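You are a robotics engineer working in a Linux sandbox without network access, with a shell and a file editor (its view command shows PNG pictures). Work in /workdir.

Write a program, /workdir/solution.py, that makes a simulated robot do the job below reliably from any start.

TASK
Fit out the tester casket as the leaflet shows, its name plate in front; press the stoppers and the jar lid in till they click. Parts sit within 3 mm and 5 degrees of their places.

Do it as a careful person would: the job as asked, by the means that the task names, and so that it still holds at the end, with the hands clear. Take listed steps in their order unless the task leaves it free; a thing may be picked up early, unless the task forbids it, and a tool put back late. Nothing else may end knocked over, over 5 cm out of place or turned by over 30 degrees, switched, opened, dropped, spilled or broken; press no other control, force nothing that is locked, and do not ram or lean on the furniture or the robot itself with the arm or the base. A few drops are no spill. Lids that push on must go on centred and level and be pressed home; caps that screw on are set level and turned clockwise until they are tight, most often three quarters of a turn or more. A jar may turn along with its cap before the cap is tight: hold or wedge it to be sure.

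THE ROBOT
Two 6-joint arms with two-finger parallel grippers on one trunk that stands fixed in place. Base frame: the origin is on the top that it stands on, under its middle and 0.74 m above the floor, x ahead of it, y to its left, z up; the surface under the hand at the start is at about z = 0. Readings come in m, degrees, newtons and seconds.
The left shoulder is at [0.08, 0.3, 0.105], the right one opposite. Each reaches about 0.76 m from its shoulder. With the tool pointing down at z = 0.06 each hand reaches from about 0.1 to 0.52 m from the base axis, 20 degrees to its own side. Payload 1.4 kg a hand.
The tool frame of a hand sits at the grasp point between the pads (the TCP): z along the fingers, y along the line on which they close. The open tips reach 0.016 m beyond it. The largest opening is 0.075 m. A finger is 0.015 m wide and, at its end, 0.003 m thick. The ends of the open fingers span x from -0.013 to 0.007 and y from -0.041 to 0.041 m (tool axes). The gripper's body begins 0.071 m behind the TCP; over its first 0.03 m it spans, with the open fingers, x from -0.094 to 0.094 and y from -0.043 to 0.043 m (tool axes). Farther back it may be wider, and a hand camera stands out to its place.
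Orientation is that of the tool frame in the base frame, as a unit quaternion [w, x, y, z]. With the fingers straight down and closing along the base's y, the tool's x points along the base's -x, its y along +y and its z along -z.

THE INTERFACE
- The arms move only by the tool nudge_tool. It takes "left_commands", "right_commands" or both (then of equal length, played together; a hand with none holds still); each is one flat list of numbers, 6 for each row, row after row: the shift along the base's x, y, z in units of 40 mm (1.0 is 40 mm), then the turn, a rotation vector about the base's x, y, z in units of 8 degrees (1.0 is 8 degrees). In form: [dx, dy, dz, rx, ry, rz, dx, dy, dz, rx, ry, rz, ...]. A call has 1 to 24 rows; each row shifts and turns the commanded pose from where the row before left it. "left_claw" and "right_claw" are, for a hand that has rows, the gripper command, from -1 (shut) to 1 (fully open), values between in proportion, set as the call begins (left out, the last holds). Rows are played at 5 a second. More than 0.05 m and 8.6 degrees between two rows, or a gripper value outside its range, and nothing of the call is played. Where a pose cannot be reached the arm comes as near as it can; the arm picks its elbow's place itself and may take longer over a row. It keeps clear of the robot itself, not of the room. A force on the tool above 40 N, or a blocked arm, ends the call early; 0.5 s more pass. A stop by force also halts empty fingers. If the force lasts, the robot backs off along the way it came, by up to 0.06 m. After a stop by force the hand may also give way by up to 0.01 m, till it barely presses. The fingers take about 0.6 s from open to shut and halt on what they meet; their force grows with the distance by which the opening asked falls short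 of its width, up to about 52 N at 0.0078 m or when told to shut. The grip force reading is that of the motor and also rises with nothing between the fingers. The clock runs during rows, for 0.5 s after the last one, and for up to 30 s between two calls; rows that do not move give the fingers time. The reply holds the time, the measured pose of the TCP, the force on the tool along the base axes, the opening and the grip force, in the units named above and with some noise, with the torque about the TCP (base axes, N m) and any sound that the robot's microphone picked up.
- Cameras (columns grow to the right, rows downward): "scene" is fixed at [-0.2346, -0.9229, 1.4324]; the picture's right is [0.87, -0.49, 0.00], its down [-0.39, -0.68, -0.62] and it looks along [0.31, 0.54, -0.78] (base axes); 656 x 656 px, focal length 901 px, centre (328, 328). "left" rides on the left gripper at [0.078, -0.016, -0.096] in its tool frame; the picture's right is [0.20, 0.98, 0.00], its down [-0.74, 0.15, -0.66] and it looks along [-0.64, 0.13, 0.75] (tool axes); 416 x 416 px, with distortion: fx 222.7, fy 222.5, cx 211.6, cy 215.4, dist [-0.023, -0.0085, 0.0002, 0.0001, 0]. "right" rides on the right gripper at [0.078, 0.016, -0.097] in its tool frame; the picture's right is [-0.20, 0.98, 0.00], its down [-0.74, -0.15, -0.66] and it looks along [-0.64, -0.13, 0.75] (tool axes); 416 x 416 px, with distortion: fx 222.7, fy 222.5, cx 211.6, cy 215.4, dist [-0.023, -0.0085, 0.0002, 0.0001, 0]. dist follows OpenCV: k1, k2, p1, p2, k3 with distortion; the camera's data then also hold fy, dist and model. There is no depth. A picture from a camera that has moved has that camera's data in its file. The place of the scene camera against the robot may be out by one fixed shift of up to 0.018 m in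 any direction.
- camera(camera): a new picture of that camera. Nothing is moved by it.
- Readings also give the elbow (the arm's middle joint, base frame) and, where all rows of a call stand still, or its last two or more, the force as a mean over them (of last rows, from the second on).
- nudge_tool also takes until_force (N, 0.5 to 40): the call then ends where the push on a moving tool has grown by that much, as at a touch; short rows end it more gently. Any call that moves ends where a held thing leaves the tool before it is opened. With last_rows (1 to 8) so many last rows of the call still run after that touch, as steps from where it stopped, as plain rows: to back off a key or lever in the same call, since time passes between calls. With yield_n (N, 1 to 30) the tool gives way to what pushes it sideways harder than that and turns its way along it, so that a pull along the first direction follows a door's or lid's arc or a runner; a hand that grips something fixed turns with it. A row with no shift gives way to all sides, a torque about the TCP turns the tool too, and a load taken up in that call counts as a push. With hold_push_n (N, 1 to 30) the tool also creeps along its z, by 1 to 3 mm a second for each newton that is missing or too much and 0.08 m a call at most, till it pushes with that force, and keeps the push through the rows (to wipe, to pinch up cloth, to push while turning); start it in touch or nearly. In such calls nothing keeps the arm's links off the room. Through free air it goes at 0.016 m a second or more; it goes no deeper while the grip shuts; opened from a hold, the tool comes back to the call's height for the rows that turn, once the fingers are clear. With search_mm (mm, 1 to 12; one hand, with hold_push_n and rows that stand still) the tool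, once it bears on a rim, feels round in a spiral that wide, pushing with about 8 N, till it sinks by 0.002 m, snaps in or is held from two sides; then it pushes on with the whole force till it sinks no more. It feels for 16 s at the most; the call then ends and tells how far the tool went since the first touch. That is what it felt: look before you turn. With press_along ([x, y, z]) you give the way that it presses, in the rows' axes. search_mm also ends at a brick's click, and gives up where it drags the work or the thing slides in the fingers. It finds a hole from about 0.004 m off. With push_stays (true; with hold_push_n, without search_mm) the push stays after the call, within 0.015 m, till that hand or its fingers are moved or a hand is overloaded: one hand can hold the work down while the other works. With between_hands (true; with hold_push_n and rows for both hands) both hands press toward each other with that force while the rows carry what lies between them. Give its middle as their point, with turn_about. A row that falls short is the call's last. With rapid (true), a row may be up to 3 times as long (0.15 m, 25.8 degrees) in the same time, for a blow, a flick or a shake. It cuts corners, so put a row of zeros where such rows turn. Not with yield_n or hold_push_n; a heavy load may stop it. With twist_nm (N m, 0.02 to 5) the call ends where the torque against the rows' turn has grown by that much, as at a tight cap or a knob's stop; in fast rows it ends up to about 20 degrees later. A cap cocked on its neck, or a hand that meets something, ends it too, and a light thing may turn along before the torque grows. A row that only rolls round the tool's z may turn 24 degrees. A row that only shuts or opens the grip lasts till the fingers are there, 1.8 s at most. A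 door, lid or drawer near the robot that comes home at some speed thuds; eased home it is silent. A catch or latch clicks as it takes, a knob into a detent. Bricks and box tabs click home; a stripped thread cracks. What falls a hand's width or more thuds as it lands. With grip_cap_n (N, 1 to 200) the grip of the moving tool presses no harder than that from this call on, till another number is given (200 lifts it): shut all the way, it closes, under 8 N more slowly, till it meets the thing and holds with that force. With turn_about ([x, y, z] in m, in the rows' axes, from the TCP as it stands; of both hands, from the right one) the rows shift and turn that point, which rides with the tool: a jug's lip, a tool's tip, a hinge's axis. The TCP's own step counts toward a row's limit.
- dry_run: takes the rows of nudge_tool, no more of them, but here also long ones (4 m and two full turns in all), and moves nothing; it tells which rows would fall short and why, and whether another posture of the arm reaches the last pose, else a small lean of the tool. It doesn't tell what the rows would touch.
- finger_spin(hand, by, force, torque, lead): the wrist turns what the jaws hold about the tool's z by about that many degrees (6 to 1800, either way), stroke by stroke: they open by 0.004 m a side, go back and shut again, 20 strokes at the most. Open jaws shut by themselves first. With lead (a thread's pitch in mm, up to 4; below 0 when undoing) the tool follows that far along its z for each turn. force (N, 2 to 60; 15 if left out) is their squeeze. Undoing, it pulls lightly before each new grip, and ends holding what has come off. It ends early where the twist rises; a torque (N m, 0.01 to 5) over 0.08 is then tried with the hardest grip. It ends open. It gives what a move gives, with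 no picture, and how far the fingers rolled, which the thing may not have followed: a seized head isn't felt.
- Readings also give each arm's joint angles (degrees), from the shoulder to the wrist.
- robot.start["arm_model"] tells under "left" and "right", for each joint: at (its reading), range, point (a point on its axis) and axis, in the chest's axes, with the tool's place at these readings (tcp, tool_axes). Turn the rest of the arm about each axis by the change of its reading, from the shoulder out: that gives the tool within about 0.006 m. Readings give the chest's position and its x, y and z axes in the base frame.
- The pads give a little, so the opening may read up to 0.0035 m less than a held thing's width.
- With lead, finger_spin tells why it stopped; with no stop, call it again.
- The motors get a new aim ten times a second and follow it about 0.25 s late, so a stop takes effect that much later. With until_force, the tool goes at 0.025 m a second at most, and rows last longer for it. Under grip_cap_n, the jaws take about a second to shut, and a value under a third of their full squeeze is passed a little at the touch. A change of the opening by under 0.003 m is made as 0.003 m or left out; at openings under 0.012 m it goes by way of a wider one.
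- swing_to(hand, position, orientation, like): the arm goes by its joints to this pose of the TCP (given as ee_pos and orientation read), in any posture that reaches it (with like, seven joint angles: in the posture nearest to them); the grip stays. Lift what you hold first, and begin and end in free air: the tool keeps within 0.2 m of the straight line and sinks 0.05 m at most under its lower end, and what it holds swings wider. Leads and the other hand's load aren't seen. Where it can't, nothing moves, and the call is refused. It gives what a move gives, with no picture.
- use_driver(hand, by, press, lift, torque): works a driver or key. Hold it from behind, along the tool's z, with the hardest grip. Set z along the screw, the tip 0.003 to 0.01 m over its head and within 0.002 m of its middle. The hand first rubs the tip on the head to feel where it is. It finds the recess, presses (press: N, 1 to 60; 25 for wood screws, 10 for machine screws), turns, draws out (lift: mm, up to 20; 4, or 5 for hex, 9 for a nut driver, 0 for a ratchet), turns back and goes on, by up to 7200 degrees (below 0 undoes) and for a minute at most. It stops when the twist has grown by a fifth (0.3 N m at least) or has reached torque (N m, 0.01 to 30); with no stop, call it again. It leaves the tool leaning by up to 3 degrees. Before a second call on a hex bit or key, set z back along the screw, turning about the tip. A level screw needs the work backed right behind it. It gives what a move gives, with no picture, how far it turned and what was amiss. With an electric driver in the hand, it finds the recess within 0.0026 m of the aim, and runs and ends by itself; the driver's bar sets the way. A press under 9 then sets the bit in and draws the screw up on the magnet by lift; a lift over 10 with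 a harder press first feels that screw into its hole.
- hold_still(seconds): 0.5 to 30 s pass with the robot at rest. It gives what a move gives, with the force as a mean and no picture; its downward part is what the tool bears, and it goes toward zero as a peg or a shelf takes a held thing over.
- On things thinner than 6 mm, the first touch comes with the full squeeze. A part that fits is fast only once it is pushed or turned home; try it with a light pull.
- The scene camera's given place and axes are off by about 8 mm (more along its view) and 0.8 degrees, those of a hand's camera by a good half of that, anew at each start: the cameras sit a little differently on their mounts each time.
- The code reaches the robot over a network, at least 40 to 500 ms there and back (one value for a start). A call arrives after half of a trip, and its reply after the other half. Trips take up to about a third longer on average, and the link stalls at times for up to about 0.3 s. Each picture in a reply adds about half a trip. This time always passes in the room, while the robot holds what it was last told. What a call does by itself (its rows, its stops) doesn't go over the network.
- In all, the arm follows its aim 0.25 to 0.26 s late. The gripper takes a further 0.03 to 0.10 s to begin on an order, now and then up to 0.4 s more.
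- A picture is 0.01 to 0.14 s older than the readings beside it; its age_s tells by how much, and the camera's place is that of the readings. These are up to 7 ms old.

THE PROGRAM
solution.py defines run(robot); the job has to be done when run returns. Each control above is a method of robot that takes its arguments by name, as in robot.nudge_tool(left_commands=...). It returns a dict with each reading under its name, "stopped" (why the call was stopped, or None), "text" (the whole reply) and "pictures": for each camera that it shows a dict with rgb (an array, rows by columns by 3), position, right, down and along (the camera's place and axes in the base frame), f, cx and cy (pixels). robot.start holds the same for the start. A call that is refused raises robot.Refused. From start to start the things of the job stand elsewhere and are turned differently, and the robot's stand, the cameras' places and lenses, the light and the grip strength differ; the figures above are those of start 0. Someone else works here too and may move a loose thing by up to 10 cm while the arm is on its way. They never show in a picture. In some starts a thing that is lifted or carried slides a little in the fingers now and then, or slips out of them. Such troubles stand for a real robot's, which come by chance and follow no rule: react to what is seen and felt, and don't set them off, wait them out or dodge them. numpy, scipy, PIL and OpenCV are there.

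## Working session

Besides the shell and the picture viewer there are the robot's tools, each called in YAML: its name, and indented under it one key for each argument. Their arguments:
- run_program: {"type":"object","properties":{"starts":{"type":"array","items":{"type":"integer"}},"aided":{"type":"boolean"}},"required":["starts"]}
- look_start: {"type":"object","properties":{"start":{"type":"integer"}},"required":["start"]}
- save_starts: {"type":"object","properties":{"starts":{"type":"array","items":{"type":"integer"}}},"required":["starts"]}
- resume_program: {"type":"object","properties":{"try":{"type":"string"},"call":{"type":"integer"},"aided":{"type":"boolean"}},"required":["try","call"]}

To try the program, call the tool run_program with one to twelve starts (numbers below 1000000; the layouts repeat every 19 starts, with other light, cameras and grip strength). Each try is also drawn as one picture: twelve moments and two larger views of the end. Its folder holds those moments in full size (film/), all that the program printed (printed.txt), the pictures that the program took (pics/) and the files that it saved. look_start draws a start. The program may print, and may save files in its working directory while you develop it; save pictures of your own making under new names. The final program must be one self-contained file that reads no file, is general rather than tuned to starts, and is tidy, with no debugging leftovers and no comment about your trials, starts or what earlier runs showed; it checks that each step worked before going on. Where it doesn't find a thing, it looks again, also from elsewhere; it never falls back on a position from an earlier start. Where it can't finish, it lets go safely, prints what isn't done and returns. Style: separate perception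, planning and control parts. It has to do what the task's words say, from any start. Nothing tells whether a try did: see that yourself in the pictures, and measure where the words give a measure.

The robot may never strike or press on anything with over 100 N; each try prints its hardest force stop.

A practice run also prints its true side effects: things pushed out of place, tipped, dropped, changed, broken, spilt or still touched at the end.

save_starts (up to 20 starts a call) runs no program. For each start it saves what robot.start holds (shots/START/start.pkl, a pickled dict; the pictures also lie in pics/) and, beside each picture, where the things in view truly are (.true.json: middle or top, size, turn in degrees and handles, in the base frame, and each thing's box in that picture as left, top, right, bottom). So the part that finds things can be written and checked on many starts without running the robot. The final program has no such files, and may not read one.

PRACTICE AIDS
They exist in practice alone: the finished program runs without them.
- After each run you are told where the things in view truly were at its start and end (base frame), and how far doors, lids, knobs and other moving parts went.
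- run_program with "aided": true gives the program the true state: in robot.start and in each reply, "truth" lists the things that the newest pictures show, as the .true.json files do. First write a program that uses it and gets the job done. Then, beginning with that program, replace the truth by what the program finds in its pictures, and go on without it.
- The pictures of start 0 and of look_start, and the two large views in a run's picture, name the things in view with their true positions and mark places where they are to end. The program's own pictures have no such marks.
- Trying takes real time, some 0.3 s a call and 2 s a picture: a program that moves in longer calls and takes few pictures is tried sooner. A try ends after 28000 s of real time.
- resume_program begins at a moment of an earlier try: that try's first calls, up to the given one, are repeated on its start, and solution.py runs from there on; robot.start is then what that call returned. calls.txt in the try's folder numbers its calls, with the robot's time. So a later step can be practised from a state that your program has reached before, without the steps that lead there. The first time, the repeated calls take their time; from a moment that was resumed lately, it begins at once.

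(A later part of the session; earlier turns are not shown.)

```bash
cd /workdir; ls; wc -l src/*.py solution.py
```

```text
__pycache__
bench
build.py
core.py
dev
mont.py
pics
runs
shots
solution.py
src
start0
v
   195 src/a_base.py
   180 src/b_shapes.py
   192 src/c_vision.py
   123 src/d_calib.py
   155 src/e_bench.py
   259 src/f_find.py
   116 src/f_lost.py
   137 src/g_plan.py
   272 src/h_grasp.py
   151 src/m_arm.py
   294 src/n_rig.py
   273 src/p_hand.py
   246 src/q_job.py
  2622 solution.py
  5215 total
```

```bash
cd /workdir; cat src/q_job.py
```

```text
# ======================================================================================
# Control: the job
# ======================================================================================


@dataclass(eq=False)
class Step:
    """One step of the leaflet: which part goes where, against the casket or against the part that it closes."""

    part: str
    place: np.ndarray
    host: str = None
    mouth: float = RIM - FLOOR  # how far above its place the part meets the opening
    beside: float = 0.0  # how far beside a host's opening the part bears on its rim

    def __str__(self):
        return self.part + (f" of the {self.host}" if self.host else "")


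STEPS = ([Step("long divider", upwards(FLOOR))]
         + [Step("short divider", upwards(FLOOR) @ at(x, 0, 0) @ turn("z", 90)) for x in (0, -42, 42)]
         + [Step(name, place) for name, place in CELLS.items()]
         + [Step("stopper", at(0, 0, 51.5), f"{colour} decanter", 11.5 * MM, 7.5 * MM)
            for colour in ("white", "yellow", "purple", "blue", "green", "red")]
         + [Step("lid", at(0, 0, 49), "jar", 6.5 * MM, 5 * MM)])


class Job:
    """Goes through the leaflet, and picks up again after a mishap."""

    HEADROOM = 20 * MM

    def __init__(self, robot):
        self.rig = Rig(robot)
        self.bench, self.planner = self.rig.bench, self.rig.planner
        self.lookout = Lookout(self.rig)
        self.hands = Hands(self.rig, self.lookout)
        self.put_in, self.clicked = {}, set()

    def _next_move(self, things, goal, rise, eager):
        """A carry for the first of the things that has one. If none has, they may not be where they are believed to be."""
        for thing in things:
            with contextlib.suppress(Stuck):
                return self.planner.plan(thing, goal, rise, eager)
        for thing in things:
            self.lookout.find_again(thing)
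        raise Stuck(f"no way to carry the {things[0].name}" if things else "a part was not found")

    def _take_for(self, things, goal, rise=RISE):
        """Get one of the things in hand in a grasp that suits the goal, by way of the table if need be."""
        stops = 0
        for _ in range(10):
            self.lookout.search(things if all(thing.pose is None for thing in things) else [])
            move = self._next_move([thing for thing in things if thing.pose is not None], goal, rise, eager=stops > 0)
            note("plan", move.thing.name, move.side, move.cost, move.stance is None, "tilt", move.grasp.tilt, move.grasp.cost, move.thing.pose[:2, 3], move.end[:2, 3])  # DEV
            if self.hands.take(move):
                self.hands.lift()
                if move.stance is None or goal is None:
                    return move
                self.hands.set_down(move)
                things, stops = [move.thing] + [thing for thing in things if thing is not move.thing], stops + 1
        raise Trouble(f"the {things[0].name} was not picked up")

    def place_casket(self):
        """Stand the casket between the arms with its name plate to the robot."""
        note("STEP", "casket", self)  # DEV
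        casket = self.bench.casket
        spot, in_the_way = self.planner.casket_spot()
        for thing in in_the_way:
            self.hands.set_down(self._take_for([thing], None))
        self.hands.set_down(self._take_for([casket], spot))
        self.lookout.face_plate([view for _ in self.lookout.both_sides() for view in self.lookout.calibrate(4)])
        miss = to_twist(invert(spot) @ casket.pose)
        note("casket", miss / np.repeat([MM, DEG], 3))  # DEV
        if np.linalg.norm(miss[:2]) > 0.03 or abs(miss[5]) > 4 * DEG:
            raise Trouble("the casket did not come to stand right")
        self.planner.reserved.clear()

    def _goal(self, step):
        host = self.bench.fitted(step.host) if step.host else self.bench.casket
        if host is None:
            raise Trouble(f"the {step.host} is not in")
        return host.pose @ step.place

    def _look_over(self, step, height, twin):
        """Carry the held part over its place, drawn back so as not to hide a host, and measure casket, host and grip."""
        rig, hold, host = self.rig, self.rig.hold, self.bench.fitted(step.host)
        for _ in range(3):
            over = upwards(height) @ self._goal(step) @ twin @ hold.grip
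            tools = [over @ at(0, 0, -back) for back in (45, 25) if host]
            tool = next((tool for tool in tools if rig.can_pass([tool], rig.arm.opening, hold.thing)), over)
            self.hands.carry(tool @ invert(hold.grip))
            view = rig.look()
            self.lookout.measure_grip(view)
            if not self.lookout.measure(view, self.bench.casket, 3, 1.5):
                self.lookout.find_again(self.bench.casket)
            elif host and not self.lookout.measure(view, host, 1.0, 1) and self.lookout.unseen([host]):
                raise Stuck(f"the {host.name} is not in its cell")
            else:
                pose = self._goal(step) @ twin
                if hold.bumped and not rig.can_pass([pose @ hold.grip], rig.arm.opening, hold.thing):
                    raise Stuck(f"the {hold.thing.name} sits askew in the hand")
                if host:
                    self.hands.carry(upwards(height) @ pose)
                return pose
        raise Trouble("the casket was not seen")

    def _bring_in(self, step, height, twin):
        """Work the held part into its opening, with a new look after each miss; gives how far it stands proud."""
        for left in reversed(range(4)):
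            try:
                pose = self._look_over(step, height, twin)
                if step.host:
                    with self._listening(step):
                        return max(step.mouth - self.hands.plug(pose, step.mouth, step.beside), 0.0)
                self.hands.seat(pose) if step.part in CELLS else Slotting(self.rig, pose).run()
                return 0.0
            except Trouble as trouble:
                note("TROUBLE", trouble)  # DEV
                holding = self.hands.still_holding()
                if not holding and np.linalg.norm((self.rig.held_pose - self._goal(step))[:2, 3]) < 10 * MM:
                    return step.mouth - 2.5 * MM if step.host else 0.0
                if isinstance(trouble, Stuck) or not (holding and left):
                    raise
                self.hands.back_off()

    @contextlib.contextmanager
    def _listening(self, step):
        """Take note if the step's part clicks home meanwhile."""
        arm, before = self.rig.arm, len(self.rig.arm.sounds)
        try:
            yield
        finally:
            if arm.clicked(before):
                self.clicked.add(step)

    def _count_in(self, step, part, proud=0.0):
        part.pose, part.fallen = upwards(proud) @ self._goal(step), False
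        part.stance = upwards(step.place[2, 3] + (FLOOR + proud if step.host else 0))
        part.place, self.put_in[step] = invert(self.bench.casket.pose) @ part.pose, part

    def _leave_in(self, step, proud):
        """Let go of the held part, which may stand proud of its place, and see that it is there."""
        part = self.rig.hold.thing
        self.hands.let_go()
        self._count_in(step, part, proud)
        if self.lookout.unseen([part]):
            self.lookout.find_again(part)
            raise Trouble(f"the {step} is not where it was put")
        note("in", str(step), to_twist(invert(self._goal(step)) @ part.pose)[:3] / MM)  # DEV

    def _press_home(self, step):
        part = self.put_in[step]
        move = self.planner.regrip(part)
        note("regrip", move.side, move.cost, move.grasp.tilt)  # DEV
        if self.hands.take(move):
            with self._listening(step):
                self.hands.press(upwards(self._goal(step)[2, 3] - part.pose[2, 3]) @ part.pose @ move.twins[0])
        if step not in self.clicked:
            raise Trouble(f"the {step} did not click home")
        self._leave_in(step, 0.0)

    def fit(self, step):
        note("STEP", step, self)  # DEV
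        for part in self.bench.loose(step.part) if step.part in CELLS else ():
            if part.pose is not None and np.linalg.norm((part.pose - self._goal(step))[:3, 3]) < 4 * MM and tilt_of(part.pose) < 6:
                self._count_in(step, part)
        if step not in self.put_in:
            height = step.mouth + self.HEADROOM
            move = self._take_for(self.bench.loose(step.part), self._goal(step), height)
            self._leave_in(step, self._bring_in(step, height, move.twins[1]))
        if step.host and step not in self.clicked:
            self._press_home(step)

    def open_steps(self):
        """The steps that are not done, or have come undone."""
        self.put_in = {step: part for step, part in self.put_in.items() if part.place is not None}
        self.clicked &= set(self.put_in)
        return [step for step in STEPS if step not in (self.clicked if step.host else self.put_in)]

    def inspect(self):
        """Check the parts that stand out of the casket uncovered, and find those that have gone from there."""
        covered = {step.host for step in self.put_in}
        parts = [part for step, part in self.put_in.items()
                 if part.place is not None and (step.host or step.part in CELLS) and part.name not in covered]
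        if parts:
            self.lookout.look_at(self.bench.casket.pose[:2, 3], Lookout.NEAR)
            for part in self.lookout.unseen(parts):
                self.lookout.find_again(part)

    def fit_out(self):
        """Take the open steps in their order, and look at the result."""
        while self.open_steps():
            self.fit(self.open_steps()[0])
        note("STEP", "last look", self)  # DEV
        self.inspect()
        if self.open_steps():
            raise Trouble(f"the {self.open_steps()[0]} has come out")

    def _empty_hand(self):
        """Get the hand empty and clear, and learn where what it held has got to."""
        hold = self.rig.hold
        if hold is None:
            self.hands.back_off()
        elif hold.thing.place is not None:
            self.hands.let_go()
        elif self.hands.still_holding():
            self.hands.back_off()
            self.hands.set_down(self.planner.put_away(hold.move))
        else:
            hold.thing.pose = self.rig.held_pose
            self.hands.let_go()
            self.lookout.find_again(hold.thing)

    def _persist(self, action, attempts):
        for attempt in range(attempts):
            try:
                if attempt:
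                    self._empty_hand()
                    self.inspect()
                return action()
            except Trouble as trouble:
                note("TROUBLE", trouble)  # DEV
                if attempt == attempts - 1:
                    raise

    def carry_on(self):
        stages = [("finding the parts", self.lookout.get_bearings, 3), ("name plate to the front", self.place_casket, 5),
                  ("the last look", self.fit_out, 12)]
        try:
            while stages:
                self._persist(*stages[0][1:])
                del stages[0]
        except Trouble as trouble:
            undone = [name for name, *_ in stages[:-1]] + ([str(step) for step in self.open_steps()] or [stages[-1][0]])
            print(f"Stopped: {trouble}. Not done: {', '.join(undone)}.")
        for action in (self._empty_hand, self._empty_hand, self.hands.let_go):
            with contextlib.suppress(Trouble):
                if self.rig.hold:
                    action()
        with contextlib.suppress(Trouble):
            self.rig.park()


def run(robot):
    Job(robot).carry_on()
```

```bash
cd /workdir; cat src/h_grasp.py
```

```text
# ======================================================================================
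# Planning: grasps, places and transfers
# ======================================================================================

RISE = 28 * MM  # how far above its grasp the hand looks at a part, and lifts it


@dataclass
class Grasp:
    """A way to hold a part."""

    pinch: np.ndarray  # the tool's axes at the point between the pads, in the part's frame
    width: float
    bite: float  # how far that point is from the fingertips
    aside: float  # how far off it the open hand comes down, to get a finger in beside a neighbour
    cost: float

    @property
    def closed(self):
        return self.pinch @ shift(-1 * MM, 0, self.bite - 16 * MM)

    @property
    def tool(self):
        return self.closed @ shift(0, self.aside, 0)

    @property
    def tilt(self):
        return 180 - tilt_of(self.pinch)


def grasps(frame, width, bite, tilts, yaws=(0,), asides=(0,), cost=0.0):
    """Grasps (sizes in mm) from above the frame, with the camera on its -x side; a tilt lowers the camera."""
    return [Grasp(frame @ turn("z", yaw) @ turn("y", -tilt) @ FINGERS_DOWN, width * MM, bite * MM, aside * MM, cost)
            for yaw in yaws for tilt in tilts for aside in asides]


@dataclass
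class Handling:
    """How a kind of part is held and put down."""

    grasps: list
    period: float  # the turn about its z after which it is the same again
    rests: list  # the stances in which it may be put aside, the best first, and the turns to try for each
    weight: float = 0.0  # newtons

    @property
    def twins(self):
        return turn("z", np.arange(0, 360, self.period))


def leaning(radius, angle):
    """The stance of a round foot on its rim, from which it falls upright."""
    return at(radius, 0, 0) @ turn("y", angle) @ at(-radius, 0, 0)


def settled(stance):
    """The stance that a thing takes when it is let go in this one."""
    return UPRIGHT if tilt_of(stance) < 45 else stance


TILTS, ACROSS, ALL_ROUND = (-15, 0, 15, 30, 42), (-120, -105, -90, -75, -60, 75, 90, 105, 120), range(-180, 180, 15)
ANY_WAY = range(0, 360, 20)
HANDLING = {
    CASKET: Handling([grasp for side in (1, -1) for x, y, yaws, cost in ((87.5, 0, (90, 270), 0.5), (-21, 45.5, (0, 180), 0),
                                                                         (0, 45.5, (0, 180), 0), (21, 45.5, (0, 180), 0))
                      for grasp in grasps(at(x * side, y * side, 30), 11, 9, (0, 15, 30), yaws, cost=cost)],
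                     360, [(UPRIGHT, range(0, 360, 45))], weight=6.0),
    LONG_DIVIDER: Handling(grasps(at(-21, 0, 23), 4, 7, (-10, 0, 15, 30)), 180, [(UPRIGHT, range(0, 180, 30))]),
    SHORT_DIVIDER: Handling(grasps(at(-22, 0, 24), 4, 6, (-10, 0, 15, 30)) + grasps(at(18, 0, 24), 4, 6, (0, 15, 30), cost=0.5),
                            180, [(UPRIGHT, range(0, 180, 30))]),
    DECANTER: Handling(grasps(at(0, 0, 56), 18.6, 5, TILTS, range(0, 90, 15))
                       + grasps(at(0, 0, 56), 18.6, 5, (-55, -45, -30, 60, 90), range(0, 90, 30), cost=2)
                       + grasps(at(0, 0, 34), 35, 7, range(-105, 106, 15), cost=2)
                       + grasps(at(0, 0, 11) @ turn("y", 180), 35, 7, range(-60, 61, 15), cost=2),
                       90, [(UPRIGHT, (0, 30, 60)), (leaning(17.5, 15), ANY_WAY), (LYING_DECANTER, ANY_WAY)], weight=0.7),
    JAR: Handling(grasps(at(0, 0, 47), 35.4, 7, TILTS) + grasps(at(0, 0, 42), 35.4, 5, range(-105, 106, 15), cost=2)
                  + grasps(at(0, 0, 11) @ turn("y", 180), 35.4, 5, range(-60, 61, 15), cost=2),
                  15, [(UPRIGHT, (0,)), (leaning(17.5, 15), ANY_WAY), (lying(17.5, 56), ANY_WAY)], weight=0.5),
    FUNNEL: Handling(grasps(at(0, 0, 45), 6.3, 7, TILTS) + grasps(at(0, 0, 36), 7, 3, (-75, -68, -60, -45, -30, 60, 68, 75, 90, 105), cost=2),
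                     15, [(UPRIGHT, (0,)), (leaning(17.5, 38), ANY_WAY), (LYING_FUNNEL, ANY_WAY)]),
    LID: Handling(grasps(at(0, 0, 20), 12, 5, TILTS[:-1]) + grasps(at(0, 0, 8), 35, 4, ALL_ROUND, cost=2),
                  15, [(UPRIGHT, (0,)), (leaning(15, 35), ANY_WAY)]),
    STOPPER: Handling(grasps(at(0, 0, 18), 17.6, 4.5, (-45, *ACROSS)) + grasps(at(0, 0, 21), 17.6, 5, (-15, 0, 15))
                      + grasps(at(0, 0, 18), 17.6, 3.5, (-30, 30, 50, -135, 135, -155, 155, 180), cost=1.5)
                      + grasps(at(0, 0, 18), 17.6, 4.5, ACROSS, asides=(-4.5, 4.5), cost=1)
                      + grasps(at(0, 0, 4), 10.6, 4, (-90, -105, -120, 105, 120), cost=1.5)
                      + grasps(at(0, 0, 19) @ turn("x", 90), 37, 4.5, (-15, 0, 15), (0, 180), cost=3),
                      15, [(LYING_STOPPER, ANY_WAY), (UPRIGHT, (0,))]),
}


@dataclass
class Move:
    """One carry of a thing by one hand."""

    cost: float
    side: str
    thing: Thing
    grasp: Grasp
    opening: float
    end: np.ndarray
    twins: tuple  # the turns of the thing, at the start and at the end, for which the grasp is meant
    rise: float  # how far above its end the thing is brought first
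    stance: np.ndarray = None  # its stance at the end, if that is a stop on the table and not its goal


class Planner:
    """Chooses hand, grasp and, where one carry will not do, a stop on the table."""

    CASKET_SPOT = np.array([0.21, 0.0])
    STOP_COST = 1.5
    SPARES = (13 * MM, 7 * MM)  # how much wider than a part the fingers open: as a rule, and where room is short

    def __init__(self, calibration, bench):
        self.bench, self.reaches = bench, {side: Reach(side, calibration) for side in SIDES}
        self.reserved = []

    def obstacles(self, side, leaving_out=None, wary=False):
        """What the arm has to keep clear of; wary adds all the room where an unseen part may be."""
        other = next(name for name in SIDES if name != side)
        rooms = [(ROUND_POLE, UPRIGHT), (BACK_WALL, UPRIGHT), (ROUND_PARKED_ARM, on_table(*ARM_BASES[other][:2], 55 * SIDES[other]))]
        rooms += [(ROUND_FOOT, on_table(*base[:2])) for base in ARM_BASES.values()]
        rooms += [(OVER_TABLE, UPRIGHT)] * wary + [(BEFORE_LEAFLET, UPRIGHT)] * (self.bench.leaflet.pose is None)
        return self.bench.besides(leaving_out) + [Thing("", *room) for room in rooms]

    def casket_spot(self):
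        """Where the casket is to stand, in reach of both hands with its plate to the robot, and the parts in the way."""
        options = []
        for dx, dy in itertools.product((0, 0.01, 0.02, 0.035, -0.01), np.arange(-0.06, 0.061, 0.01)):
            spot = Thing("", CASKET, on_table(*(self.CASKET_SPOT + [dx, dy]), -90))
            blocking = [thing for thing in self.bench.besides(self.bench.casket) if footprint_gap(thing, spot) < 0.014]
            cost = np.hypot(2 * dx, dy) + sum(0.02 if thing.shape in HANDLING else 1 for thing in blocking)
            options.append((cost, len(options), spot, blocking))
        _, _, spot, blocking = min(options)
        self.reserved = [spot]
        return spot.pose, [thing for thing in blocking if thing.shape in HANDLING]

    def _costs(self, side, thing, poses, rise, spare, choice=None):
        """For each grasp and each pose the least cost of holding the thing there, and its turn for that."""
        handling = HANDLING[thing.shape]
        choice = choice or handling.grasps
        tools = poses[:, None] @ handling.twins @ np.array([grasp.tool for grasp in choice])[:, None, None]
        tilt, lean = 180 - tilt_of(tools), np.abs(tools[..., 2, 1])
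        costs, widths = np.full(tilt.shape, np.inf), np.array([grasp.width for grasp in choice])
        for width in set(widths):
            fair = (tilt < 50) & (lean < 0.3 + 0.2 * thing.fallen) & (widths == width)[:, None, None]
            rows = np.stack([tools[fair], upwards(rise) @ tools[fair]], 1)
            costs[fair] = self.reaches[side].risk(rows, width + spare, self.obstacles(side, thing), least=0.4 * (spare - 7 * MM))
        costs += 0.012 * tilt + 3 * lean
        for miss in thing.misses:
            costs += 1.5 * np.exp(-(np.linalg.norm(apply(tools - miss, HAND_BALLS[-1, :3]), axis=-1) / 0.05) ** 2)
        return costs.min(2), handling.twins[costs.argmin(2)]

    def _picks(self, thing, spare):
        """For each hand, the grasps in which it can take the thing: with their cost and the thing's turn."""
        picks = {}
        for side in SIDES:
            costs, twins = self._costs(side, thing, thing.pose[None], RISE, spare)
            picks[side] = [(grasp, cost + grasp.cost, twin) for grasp, cost, twin
                           in zip(HANDLING[thing.shape].grasps, costs[:, 0], twins[:, 0]) if np.isfinite(cost)]
        return {side: found for side, found in picks.items() if found}

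    def _moves(self, thing, picks, ends, rise, spare, stance=None):
        """All single carries to one of the ends, by cost."""
        moves = []
        for side, found in picks.items():
            puts, twins = self._costs(side, thing, ends, rise, spare, [grasp for grasp, _, _ in found])
            for index, end in np.argwhere(np.isfinite(puts)):
                grasp, cost, twin = found[index]
                moves.append(Move(cost + puts[index, end], side, thing, grasp, max(grasp.width + spare, 13 * MM),
                                  ends[end], (twin, twins[index, end]), rise, stance))
        return sorted(moves, key=lambda move: move.cost)

    def regrip(self, thing):
        """The most upright grasp of a part where it is, for pressing on it."""
        for spare in self.SPARES:
            moves = [move for move in self._moves(thing, self._picks(thing, spare), thing.pose[None], RISE, spare)
                     if move.grasp.cost == 0 and move.grasp.tilt < 20]
            if moves:
                return min(moves, key=lambda move: move.cost + 0.1 * move.grasp.tilt)
        raise Stuck(f"no way to press the {thing.name}")

    def free_spots(self, thing, towards):
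        """Places on the table with room round them, those that make for a short way first."""
        cells = np.array(list(itertools.product(np.arange(0.1, 0.47, 0.015), np.arange(-0.48, 0.49, 0.015), [0.005])))
        others = self.bench.besides(thing) + self.reserved + self.bench.stands
        room = np.min([other.shape.distance(apply(invert(other.pose), cells)) for other in others], 0)
        room -= thing.shape.radius if thing.shape.radius > 0.045 else 0.022
        way = np.linalg.norm(cells - thing.middle, axis=1) + np.linalg.norm(cells - towards, axis=1)
        costs = np.where(room > 0.016, way + 0.5 * np.exp(-room / 0.03), np.inf)
        while np.isfinite(costs.min()):
            cell = cells[costs.argmin()]
            costs[np.linalg.norm(cells - cell, axis=1) < 0.05] = np.inf
            yield cell[:2]

    def _onward(self, thing, rests, goal, rise, spare):
        """For each pose of rest, the least cost of one more carry: to the goal, or else one that can stand the thing up."""
        grasps, costs = HANDLING[thing.shape].grasps, []
        for side in SIDES:
            puts = np.array([grasp.cost if goal is not None or grasp.tilt < 70 else np.inf for grasp in grasps])
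            puts = puts if goal is None else puts + self._costs(side, thing, goal[None], rise, spare)[0][:, 0]
            choice = [grasp for grasp, cost in zip(grasps, puts) if np.isfinite(cost)]
            if choice:
                costs.append(self._costs(side, thing, rests, RISE, spare, choice)[0] + puts[np.isfinite(puts), None])
        return np.vstack([np.full(len(rests), np.inf), *costs]).min(0)

    def _stops(self, thing, picks, goal, rise, spare):
        """Carries to a stop on the table, in the best stance that can be had."""
        moves = []
        for rank, (stance, yaws) in enumerate(HANDLING[thing.shape].rests if picks else ()):
            for tried, spot in enumerate(self.free_spots(thing, thing.middle if goal is None else goal[:3, 3])):
                if tried > 30 or (moves and tried > min(3 * min(move.cost for move in moves) - 6, 12)):
                    break
                spots = np.array([on_table(*spot, yaw) for yaw in yaws])
                carries = self._moves(thing, picks, spots @ stance, RISE, spare, stance)
                onward = self._onward(thing, spots @ settled(stance), None if rank else goal, rise, spare) if carries else ()
                for rest, cost in zip(spots @ stance, onward):
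                    for move in [move for move in carries if np.isfinite(cost) and (move.end == rest).all()][:2]:
                        move.cost += cost + self.STOP_COST + 0.03 * tried
                        moves.append(move)
            if moves:
                break
        return moves

    def _passable(self, move):
        reach, tool = self.reaches[move.side], move.grasp.closed
        poses = np.array([upwards(RISE) @ move.thing.pose, upwards(move.rise) @ move.end])
        ends = reach.angles(poses @ np.array(move.twins) @ tool)
        try:
            reach.route(*ends, move.grasp.width, self.obstacles(move.side, move.thing), Load.of(move.thing, tool))
        except Stuck:
            return False
        return True

    def plan(self, thing, goal=None, rise=RISE, eager=False):
        """The next carry on the thing's way to the goal, or just out of the way. Eager spares a stop if it can."""
        for spare in self.SPARES:
            picks, moves = self._picks(thing, spare), []
            if goal is not None and not thing.fallen:
                moves = [move for move in self._moves(thing, picks, goal[None], rise, spare) if move.grasp.cost < 1]
            if not moves or moves[0].cost > (8 if eager or thing.stance is IN_DIVIDER_RACK else 3):
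                moves += self._stops(thing, picks, goal, rise, spare)
            move = next(filter(self._passable, sorted(moves, key=lambda move: move.cost)[:8]), None)
            if move:
                return move
        raise Stuck(f"no way to carry the {thing.name}")

    def put_away(self, move):
        """The rest of a carry that is given up: to a stop on the table."""
        moves = self._stops(move.thing, {move.side: [(move.grasp, 0.0, move.twins[0])]}, None, RISE, self.SPARES[0])
        if not moves:
            raise Stuck(f"no place to put the {move.thing.name} down")
        return min(moves, key=lambda move: move.cost)


def likeliest_opening(misses):
    """Where to try for an opening, against its believed place, after tries that ended at those points beside it."""
    places = lattice(np.arange(-4, 4.1, 0.5), np.arange(-4, 4.1, 0.5), [0])

    def catch(point):
        return np.exp(-((places[:, :2] - point) ** 2).sum(-1) / (1.4 * MM) ** 2)

    belief, catches = catch(0) ** 0.4, catch(places[:, None, :2])
    for miss in misses:
        belief *= (1 - 0.6 * catches[(catches @ belief).argmax()]) * (1 - 0.8 * catch(miss))
    return places[(catches @ belief).argmax()]


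def footprint_gap(thing, other):
    """How far a thing is from another on the table's plane."""
    points = apply(thing.pose, thing.shape.skin) * [1, 1, 0] + 5 * MM * UP
    return other.shape.distance(apply(invert(other.pose), points)).min()
```

```bash
cd /workdir; cat src/p_hand.py
```

```text
# ======================================================================================
# Control: handling the parts
# ======================================================================================


class Hands:
    """Picks things up, carries them and puts them in. Poses of a held thing are those of its move's twin."""

    SUNK = 2.4 * MM  # a plug that is so deep is in its opening

    def __init__(self, rig, lookout):
        self.rig, self.lookout, self.bench = rig, lookout, rig.bench

    def _bring(self, pose, stride=0.004):
        self.rig.arm.glide(pose @ self.rig.hold.grip, stride)

    def _offset(self, pose):
        """Where the held thing's foot is against a pose."""
        return apply(invert(pose), self.rig.held_pose[:3, 3])

    def still_holding(self):
        width = self.rig.hold.move.grasp.width
        return max(width - 5 * MM, 0.2 * width) < self.rig.arm.opening < width + 4 * MM

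    def _sighted(self, view, move, slack, twist):
        """Measure the move's thing in the view; whether it is there and the grasp still fits."""
        thing = move.thing
        if view and not self.lookout.measure(view, thing, slack, twist):
            if thing.place is None or self.lookout.unseen([thing]):
                self.lookout.find_again(thing)
            return False
        tool = thing.pose @ move.twins[0] @ move.grasp.tool
        return self.rig.can_pass([upwards(RISE) @ tool, tool], move.opening, thing)

    def take(self, move):
        """Close the fingers on the move's thing. False if it was not as planned for, and has been measured anew."""
        thing, tool = move.thing, move.thing.pose @ move.twins[0] @ move.grasp.tool
        self._reach_for(move)
        thing.misses = () if self.rig.hold else (*thing.misses, tool)
        return self.rig.hold is not None

    def _reach_for(self, move):
        rig, thing, grip = self.rig, move.thing, move.twins[0] @ move.grasp.tool
        rig.use(move.side)
        arm, scatter = rig.arm, 12 * bool(thing.misses)
        if thing.place is None and not self._sighted(self.lookout.look_at(thing.middle[:2], Lookout.NEAR, scatter=scatter), move, 5, 6):
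            return
        arm.grip(min(move.opening, arm.asked_opening))
        rig.hover(upwards(RISE) @ thing.pose @ grip)
        arm.grip(move.opening)
        if not self._sighted(rig.look(), move, 1.3, 1.5):
            return
        arm.glide(upwards(0.6 * RISE) @ thing.pose @ grip)
        arm.glide(thing.pose @ grip, 0.005)
        arm.settle(thing.pose @ grip)
        miss = to_twist(invert(thing.pose @ grip) @ arm.tool)
        note("took", thing.name, miss / np.repeat([MM, DEG], 3))  # DEV
        if np.linalg.norm(miss[:3]) > 4.5 * MM:
            return self.back_off()
        arm.grip(0)
        grip = move.grasp.closed @ from_twist(miss * [1, 0, 1, 0, 1, 0])
        rig.hold = Hold(move, grip, grip)
        note("width", arm.opening / MM)  # DEV
        if not self.still_holding():
            self.let_go()

    def lift(self, height=RISE):
        arm, hold = self.rig.arm, self.rig.hold
        arm.force, arm.force_point = -HANDLING[hold.thing.shape].weight, apply(invert(hold.grip), hold.thing.shape.middle)
        self._bring(upwards(height) @ self.rig.held_pose, 0.006)

    def back_off(self):
        """After a mishap, stop pushing and rise clear of what the hand was at."""
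        self.rig.arm.relax()
        with contextlib.suppress(Trouble):
            if self.rig.hold:
                self.lift(np.clip(RIM + 20 * MM - self.rig.held_pose[2, 3], 15 * MM, 50 * MM))
            else:
                self.rig.arm.glide(upwards(RISE) @ self.rig.arm.tool)

    def carry(self, pose):
        self.rig.hover(pose @ self.rig.hold.grip)
        if not self.still_holding():
            raise Trouble(f"the {self.rig.hold.thing.name} slipped out")

    def let_go(self):
        arm, opening = self.rig.arm, self.rig.hold.move.opening
        arm.relax()
        self.rig.hold = None
        arm.grip(opening)
        arm.glide(upwards(RISE) @ arm.tool, 0.007)

    def set_down(self, move):
        """Put the held thing on the table at the move's end."""
        thing, pose = move.thing, move.end @ move.twins[1]
        self.carry(upwards(RISE) @ pose)
        self.lookout.measure_grip(self.rig.look())
        self._bring(upwards(6 * MM) @ pose, 0.007)
        self._bring(upwards(-3 * MM) @ pose, 0.002)
        off = apply(self.rig.held_pose, thing.shape.middle) - apply(pose, thing.shape.middle)
        note("set down", thing.name, off / MM)  # DEV
        self.let_go()
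        stance = UPRIGHT if move.stance is None else move.stance
        thing.stance, thing.fallen = settled(stance), False
        thing.pose = shift(off * [1, 1, 0]) @ move.end @ invert(stance) @ thing.stance

    def _probe(self, aim, mouth, depth):
        """From just over a mouth that lies so far above the aim, lower the held part by up to the depth; gives how deep it got."""
        grip = self.rig.hold.grip
        self.rig.arm.settle(upwards(mouth + 3 * MM) @ aim @ grip, invert(grip)[:3, 3], 0.6 * MM)
        self._bring(upwards(mouth - depth) @ aim, 0.002)
        return mouth - self._offset(aim)[2]

    def _rise_from_rim(self, aim, mouth, depth):
        """The part bears on a rim at what seems that depth, which tells how high it sits between the pads."""
        hold = self.rig.hold
        hold.grip, hold.closed_on = upwards(1 * MM - depth) @ hold.grip, upwards(1 * MM - depth) @ hold.closed_on
        self._bring(upwards(mouth + 5 * MM) @ aim)

    def seat(self, pose):
        """Stand the held part in its cell."""
        misses = []
        while True:
            aim = pose @ shift(likeliest_opening(misses))
            depth, off = self._probe(aim, RIM - FLOOR, 6.5 * MM), self._offset(pose)[:2]
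            note("entered", self._offset(pose) / MM, depth / MM)  # DEV
            if depth > 4 * MM and np.linalg.norm(off) < 3.5 * MM:
                break
            misses.append(off)
            self.rig.hold.bumped = True
            self._rise_from_rim(aim, RIM - FLOOR, min(depth, 1 * MM))
            if len(misses) == 3:
                raise Trouble(f"the {self.rig.hold.thing.name} did not go in")
        for beyond in (1.5, 4, 8):
            self._bring(upwards(-beyond * MM) @ aim)
            note("seated", self._offset(pose) / MM)  # DEV
            if np.linalg.norm(self._offset(pose)[:2]) > 4.5 * MM:
                break
            if self._offset(pose)[2] < max(beyond - 1, 1.5) * MM:
                return
        raise Trouble(f"the {self.rig.hold.thing.name} did not reach the floor")

    def _push(self, pose, force):
        """Lead the held part to the pose and bear straight down on it; a soft arm would push aslant if merely sent deeper."""
        arm, grip = self.rig.arm, self.rig.hold.grip
        arm.force, arm.force_point = force, invert(grip)[:3, 3]
        arm.follow(np.array([pose @ grip] * 2))

    def _sound(self, aim, mouth, forces):
        """Set the held plug on the mouth and push with each of the forces in turn; gives how deep it has got."""
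        self._probe(aim, mouth, 2.5 * MM)
        for force in forces:
            self._push(upwards(mouth - 3 * MM) @ aim, force)
            note("sound", force, self._offset(aim) / MM, (mouth - self._offset(aim)[2]) / MM, self.rig.arm.reading("ft_force"), self.rig.arm.sounds[-1])  # DEV
        depth = mouth - self._offset(aim)[2]
        self.rig.arm.relax()
        return depth

    def plug(self, pose, mouth, beside):
        """Feel how high the rim is, that far beside the opening, then push the held plug into it till it holds."""
        rig, reach = self.rig, self.rig.reach
        aims = pose @ turn("z", np.arange(0, 360, 45)) @ shift(beside, 0, 0) @ turn("z", -np.arange(0, 360, 45))
        tools = upwards(mouth) @ aims @ rig.hold.grip
        aim = aims[reach.risk(tools[:, None], rig.arm.opening, rig.obstacles(), least=-0.01).argmin()]
        self._rise_from_rim(aim, mouth, self._sound(aim, mouth, [2]) + 0.5 * MM)
        misses = []
        while len(misses) < 7:
            aim = pose @ shift(likeliest_opening(misses))
            depth = self._sound(aim, mouth, [2, 5, 8, 2])
            note("entered", self._offset(pose) / MM, depth / MM)  # DEV
            if depth > self.SUNK:
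                return depth
            misses.append(self._offset(pose)[:2])
            self._bring(upwards(mouth + 4 * MM) @ aim)
        raise Trouble(f"the {rig.hold.thing.name} did not go in")

    def press(self, pose):
        """Push the held part home, harder step by step, till it has clicked."""
        arm = self.rig.arm
        aim, heard = shift(self.rig.held_pose[:3, 3] * [1, 1, 0] - pose[:3, 3] * [1, 1, 0]) @ pose, len(arm.sounds)
        for force in range(3, 31, 3):
            clicked = arm.clicked(heard)
            self._push(aim, force)
            note("press", arm.force, self._offset(pose) / MM, arm.reading("ft_force"), arm.sounds[-1])  # DEV
            if clicked:
                break
        for _ in range(2):
            arm.relax()
        note("pressed", self._offset(pose) / MM)  # DEV


class Slotting:
    """Feels a divider into its grooves: the lower corner by the camera first, then the other, then down.

    Its state is five numbers in mm: how far each lower corner is aside, how deep each is under the
    rim, and how far the first one is along, towards its groove's end.
    """

    ASIDE, DEEP, ALONG = 0, 2, 4
    CAUGHT = 3.0

    def __init__(self, rig, pose):
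        self.rig, self.rim = rig, upwards(RIM - FLOOR) @ pose
        self.half, self.near = rig.hold.thing.shape.blocks[0, 3] / MM, np.sign(rig.hold.grip[0, 0])
        self.corner = apply(invert(rig.hold.grip), [self.near * self.half * MM, 0, 0])
        self.aim = self.felt

    @property
    def felt(self):
        ends = np.outer([1, -1], [self.near * self.half * MM, 0, 0])
        corners = apply(invert(self.rim) @ self.rig.held_pose, ends) / MM
        return np.r_[corners[:, 1], -corners[:, 2], self.near * corners[0, 0] - self.half]

    def _tool(self, state):
        aside, other_aside, deep, other_deep, along = state
        slant = self.near / (2 * self.half) / DEG
        return (self.rim @ at(self.near * (self.half + along), aside, -deep) @ turn("z", slant * (aside - other_aside))
                @ turn("y", slant * (deep - other_deep)) @ at(-self.near * self.half, 0, 0) @ self.rig.hold.grip)

    def _go(self, state, rows=4):
        self.rig.arm.follow(np.array([self._tool(step) for step in np.linspace(self.aim, state, rows + 1)[1:]]))
        self.aim = np.array(state, float)
        note("slot", self.aim, self.felt)  # DEV

    def _slide(self, corner, along):
        """Draw a corner that bears on the rim across its groove, to and fro and ever wider, till it drops in."""
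        for goal in (0.8, -0.8, 1.8, -1.8):
            way = np.sign(goal)
            for _ in range(8):
                felt = self.felt
                if not along[0] < felt[self.ALONG] < along[1] or felt[self.DEEP:self.DEEP + corner].min(initial=9) < self.CAUGHT:
                    raise Trouble("the divider strayed from its groove")
                if felt[self.DEEP + corner] > self.CAUGHT:
                    return
                if way * felt[self.ASIDE + corner] > abs(goal):
                    break
                self._go(self.aim + 2 * way * np.eye(5)[self.ASIDE + corner])
        raise Trouble("the divider did not find its groove")

    def _first_corner(self):
        self.aim = np.array([0, 0, -2, -14, -1.4])
        for _ in range(4):
            self.rig.arm.settle(self._tool(self.aim), self.corner, 0.7 * MM)
            self._go([0, 0, 5.5, -6.5, -1.4], 5)
            if -2.7 < self.felt[self.ALONG] < 0.3:
                break
            self._go([0, 0, -2, -14, -1.4], 2)
        self._slide(0, (-3, 0.8))
        aside = self.felt[self.ASIDE]
        self._go([aside, aside, 6.5, -5.5, 3])

    def _second_corner(self):
        aside = self.felt[self.ASIDE]
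        self._go([aside, aside, 8.5, 6, 3], 6)
        self._slide(1, (-1.6, 4))

    def _down(self):
        asides = self.felt[:2]
        self._go([*asides, 9, 9, 0.5])
        for aside, along in ((0, 0.5), (0, -3), (0, 4), (-3, 0), (3, 0), (-3, -6), (3, 7), (-3, 4), (3, -3), (0, 0.5)):
            depth = min(self.felt[2:4].mean() + 8, 33)
            self._go([*asides + aside, depth, depth, along])
            while depth < 33 and self.felt[2:4].mean() > depth - 5:
                depth = min(depth + 8, 33)
                self._go([*asides, depth, depth, 0])
            if self.felt[2:4].mean() > 28.5:
                return
        raise Trouble("the divider did not go down")

    def run(self):
        self._first_corner()
        self._second_corner()
        self._down()
```

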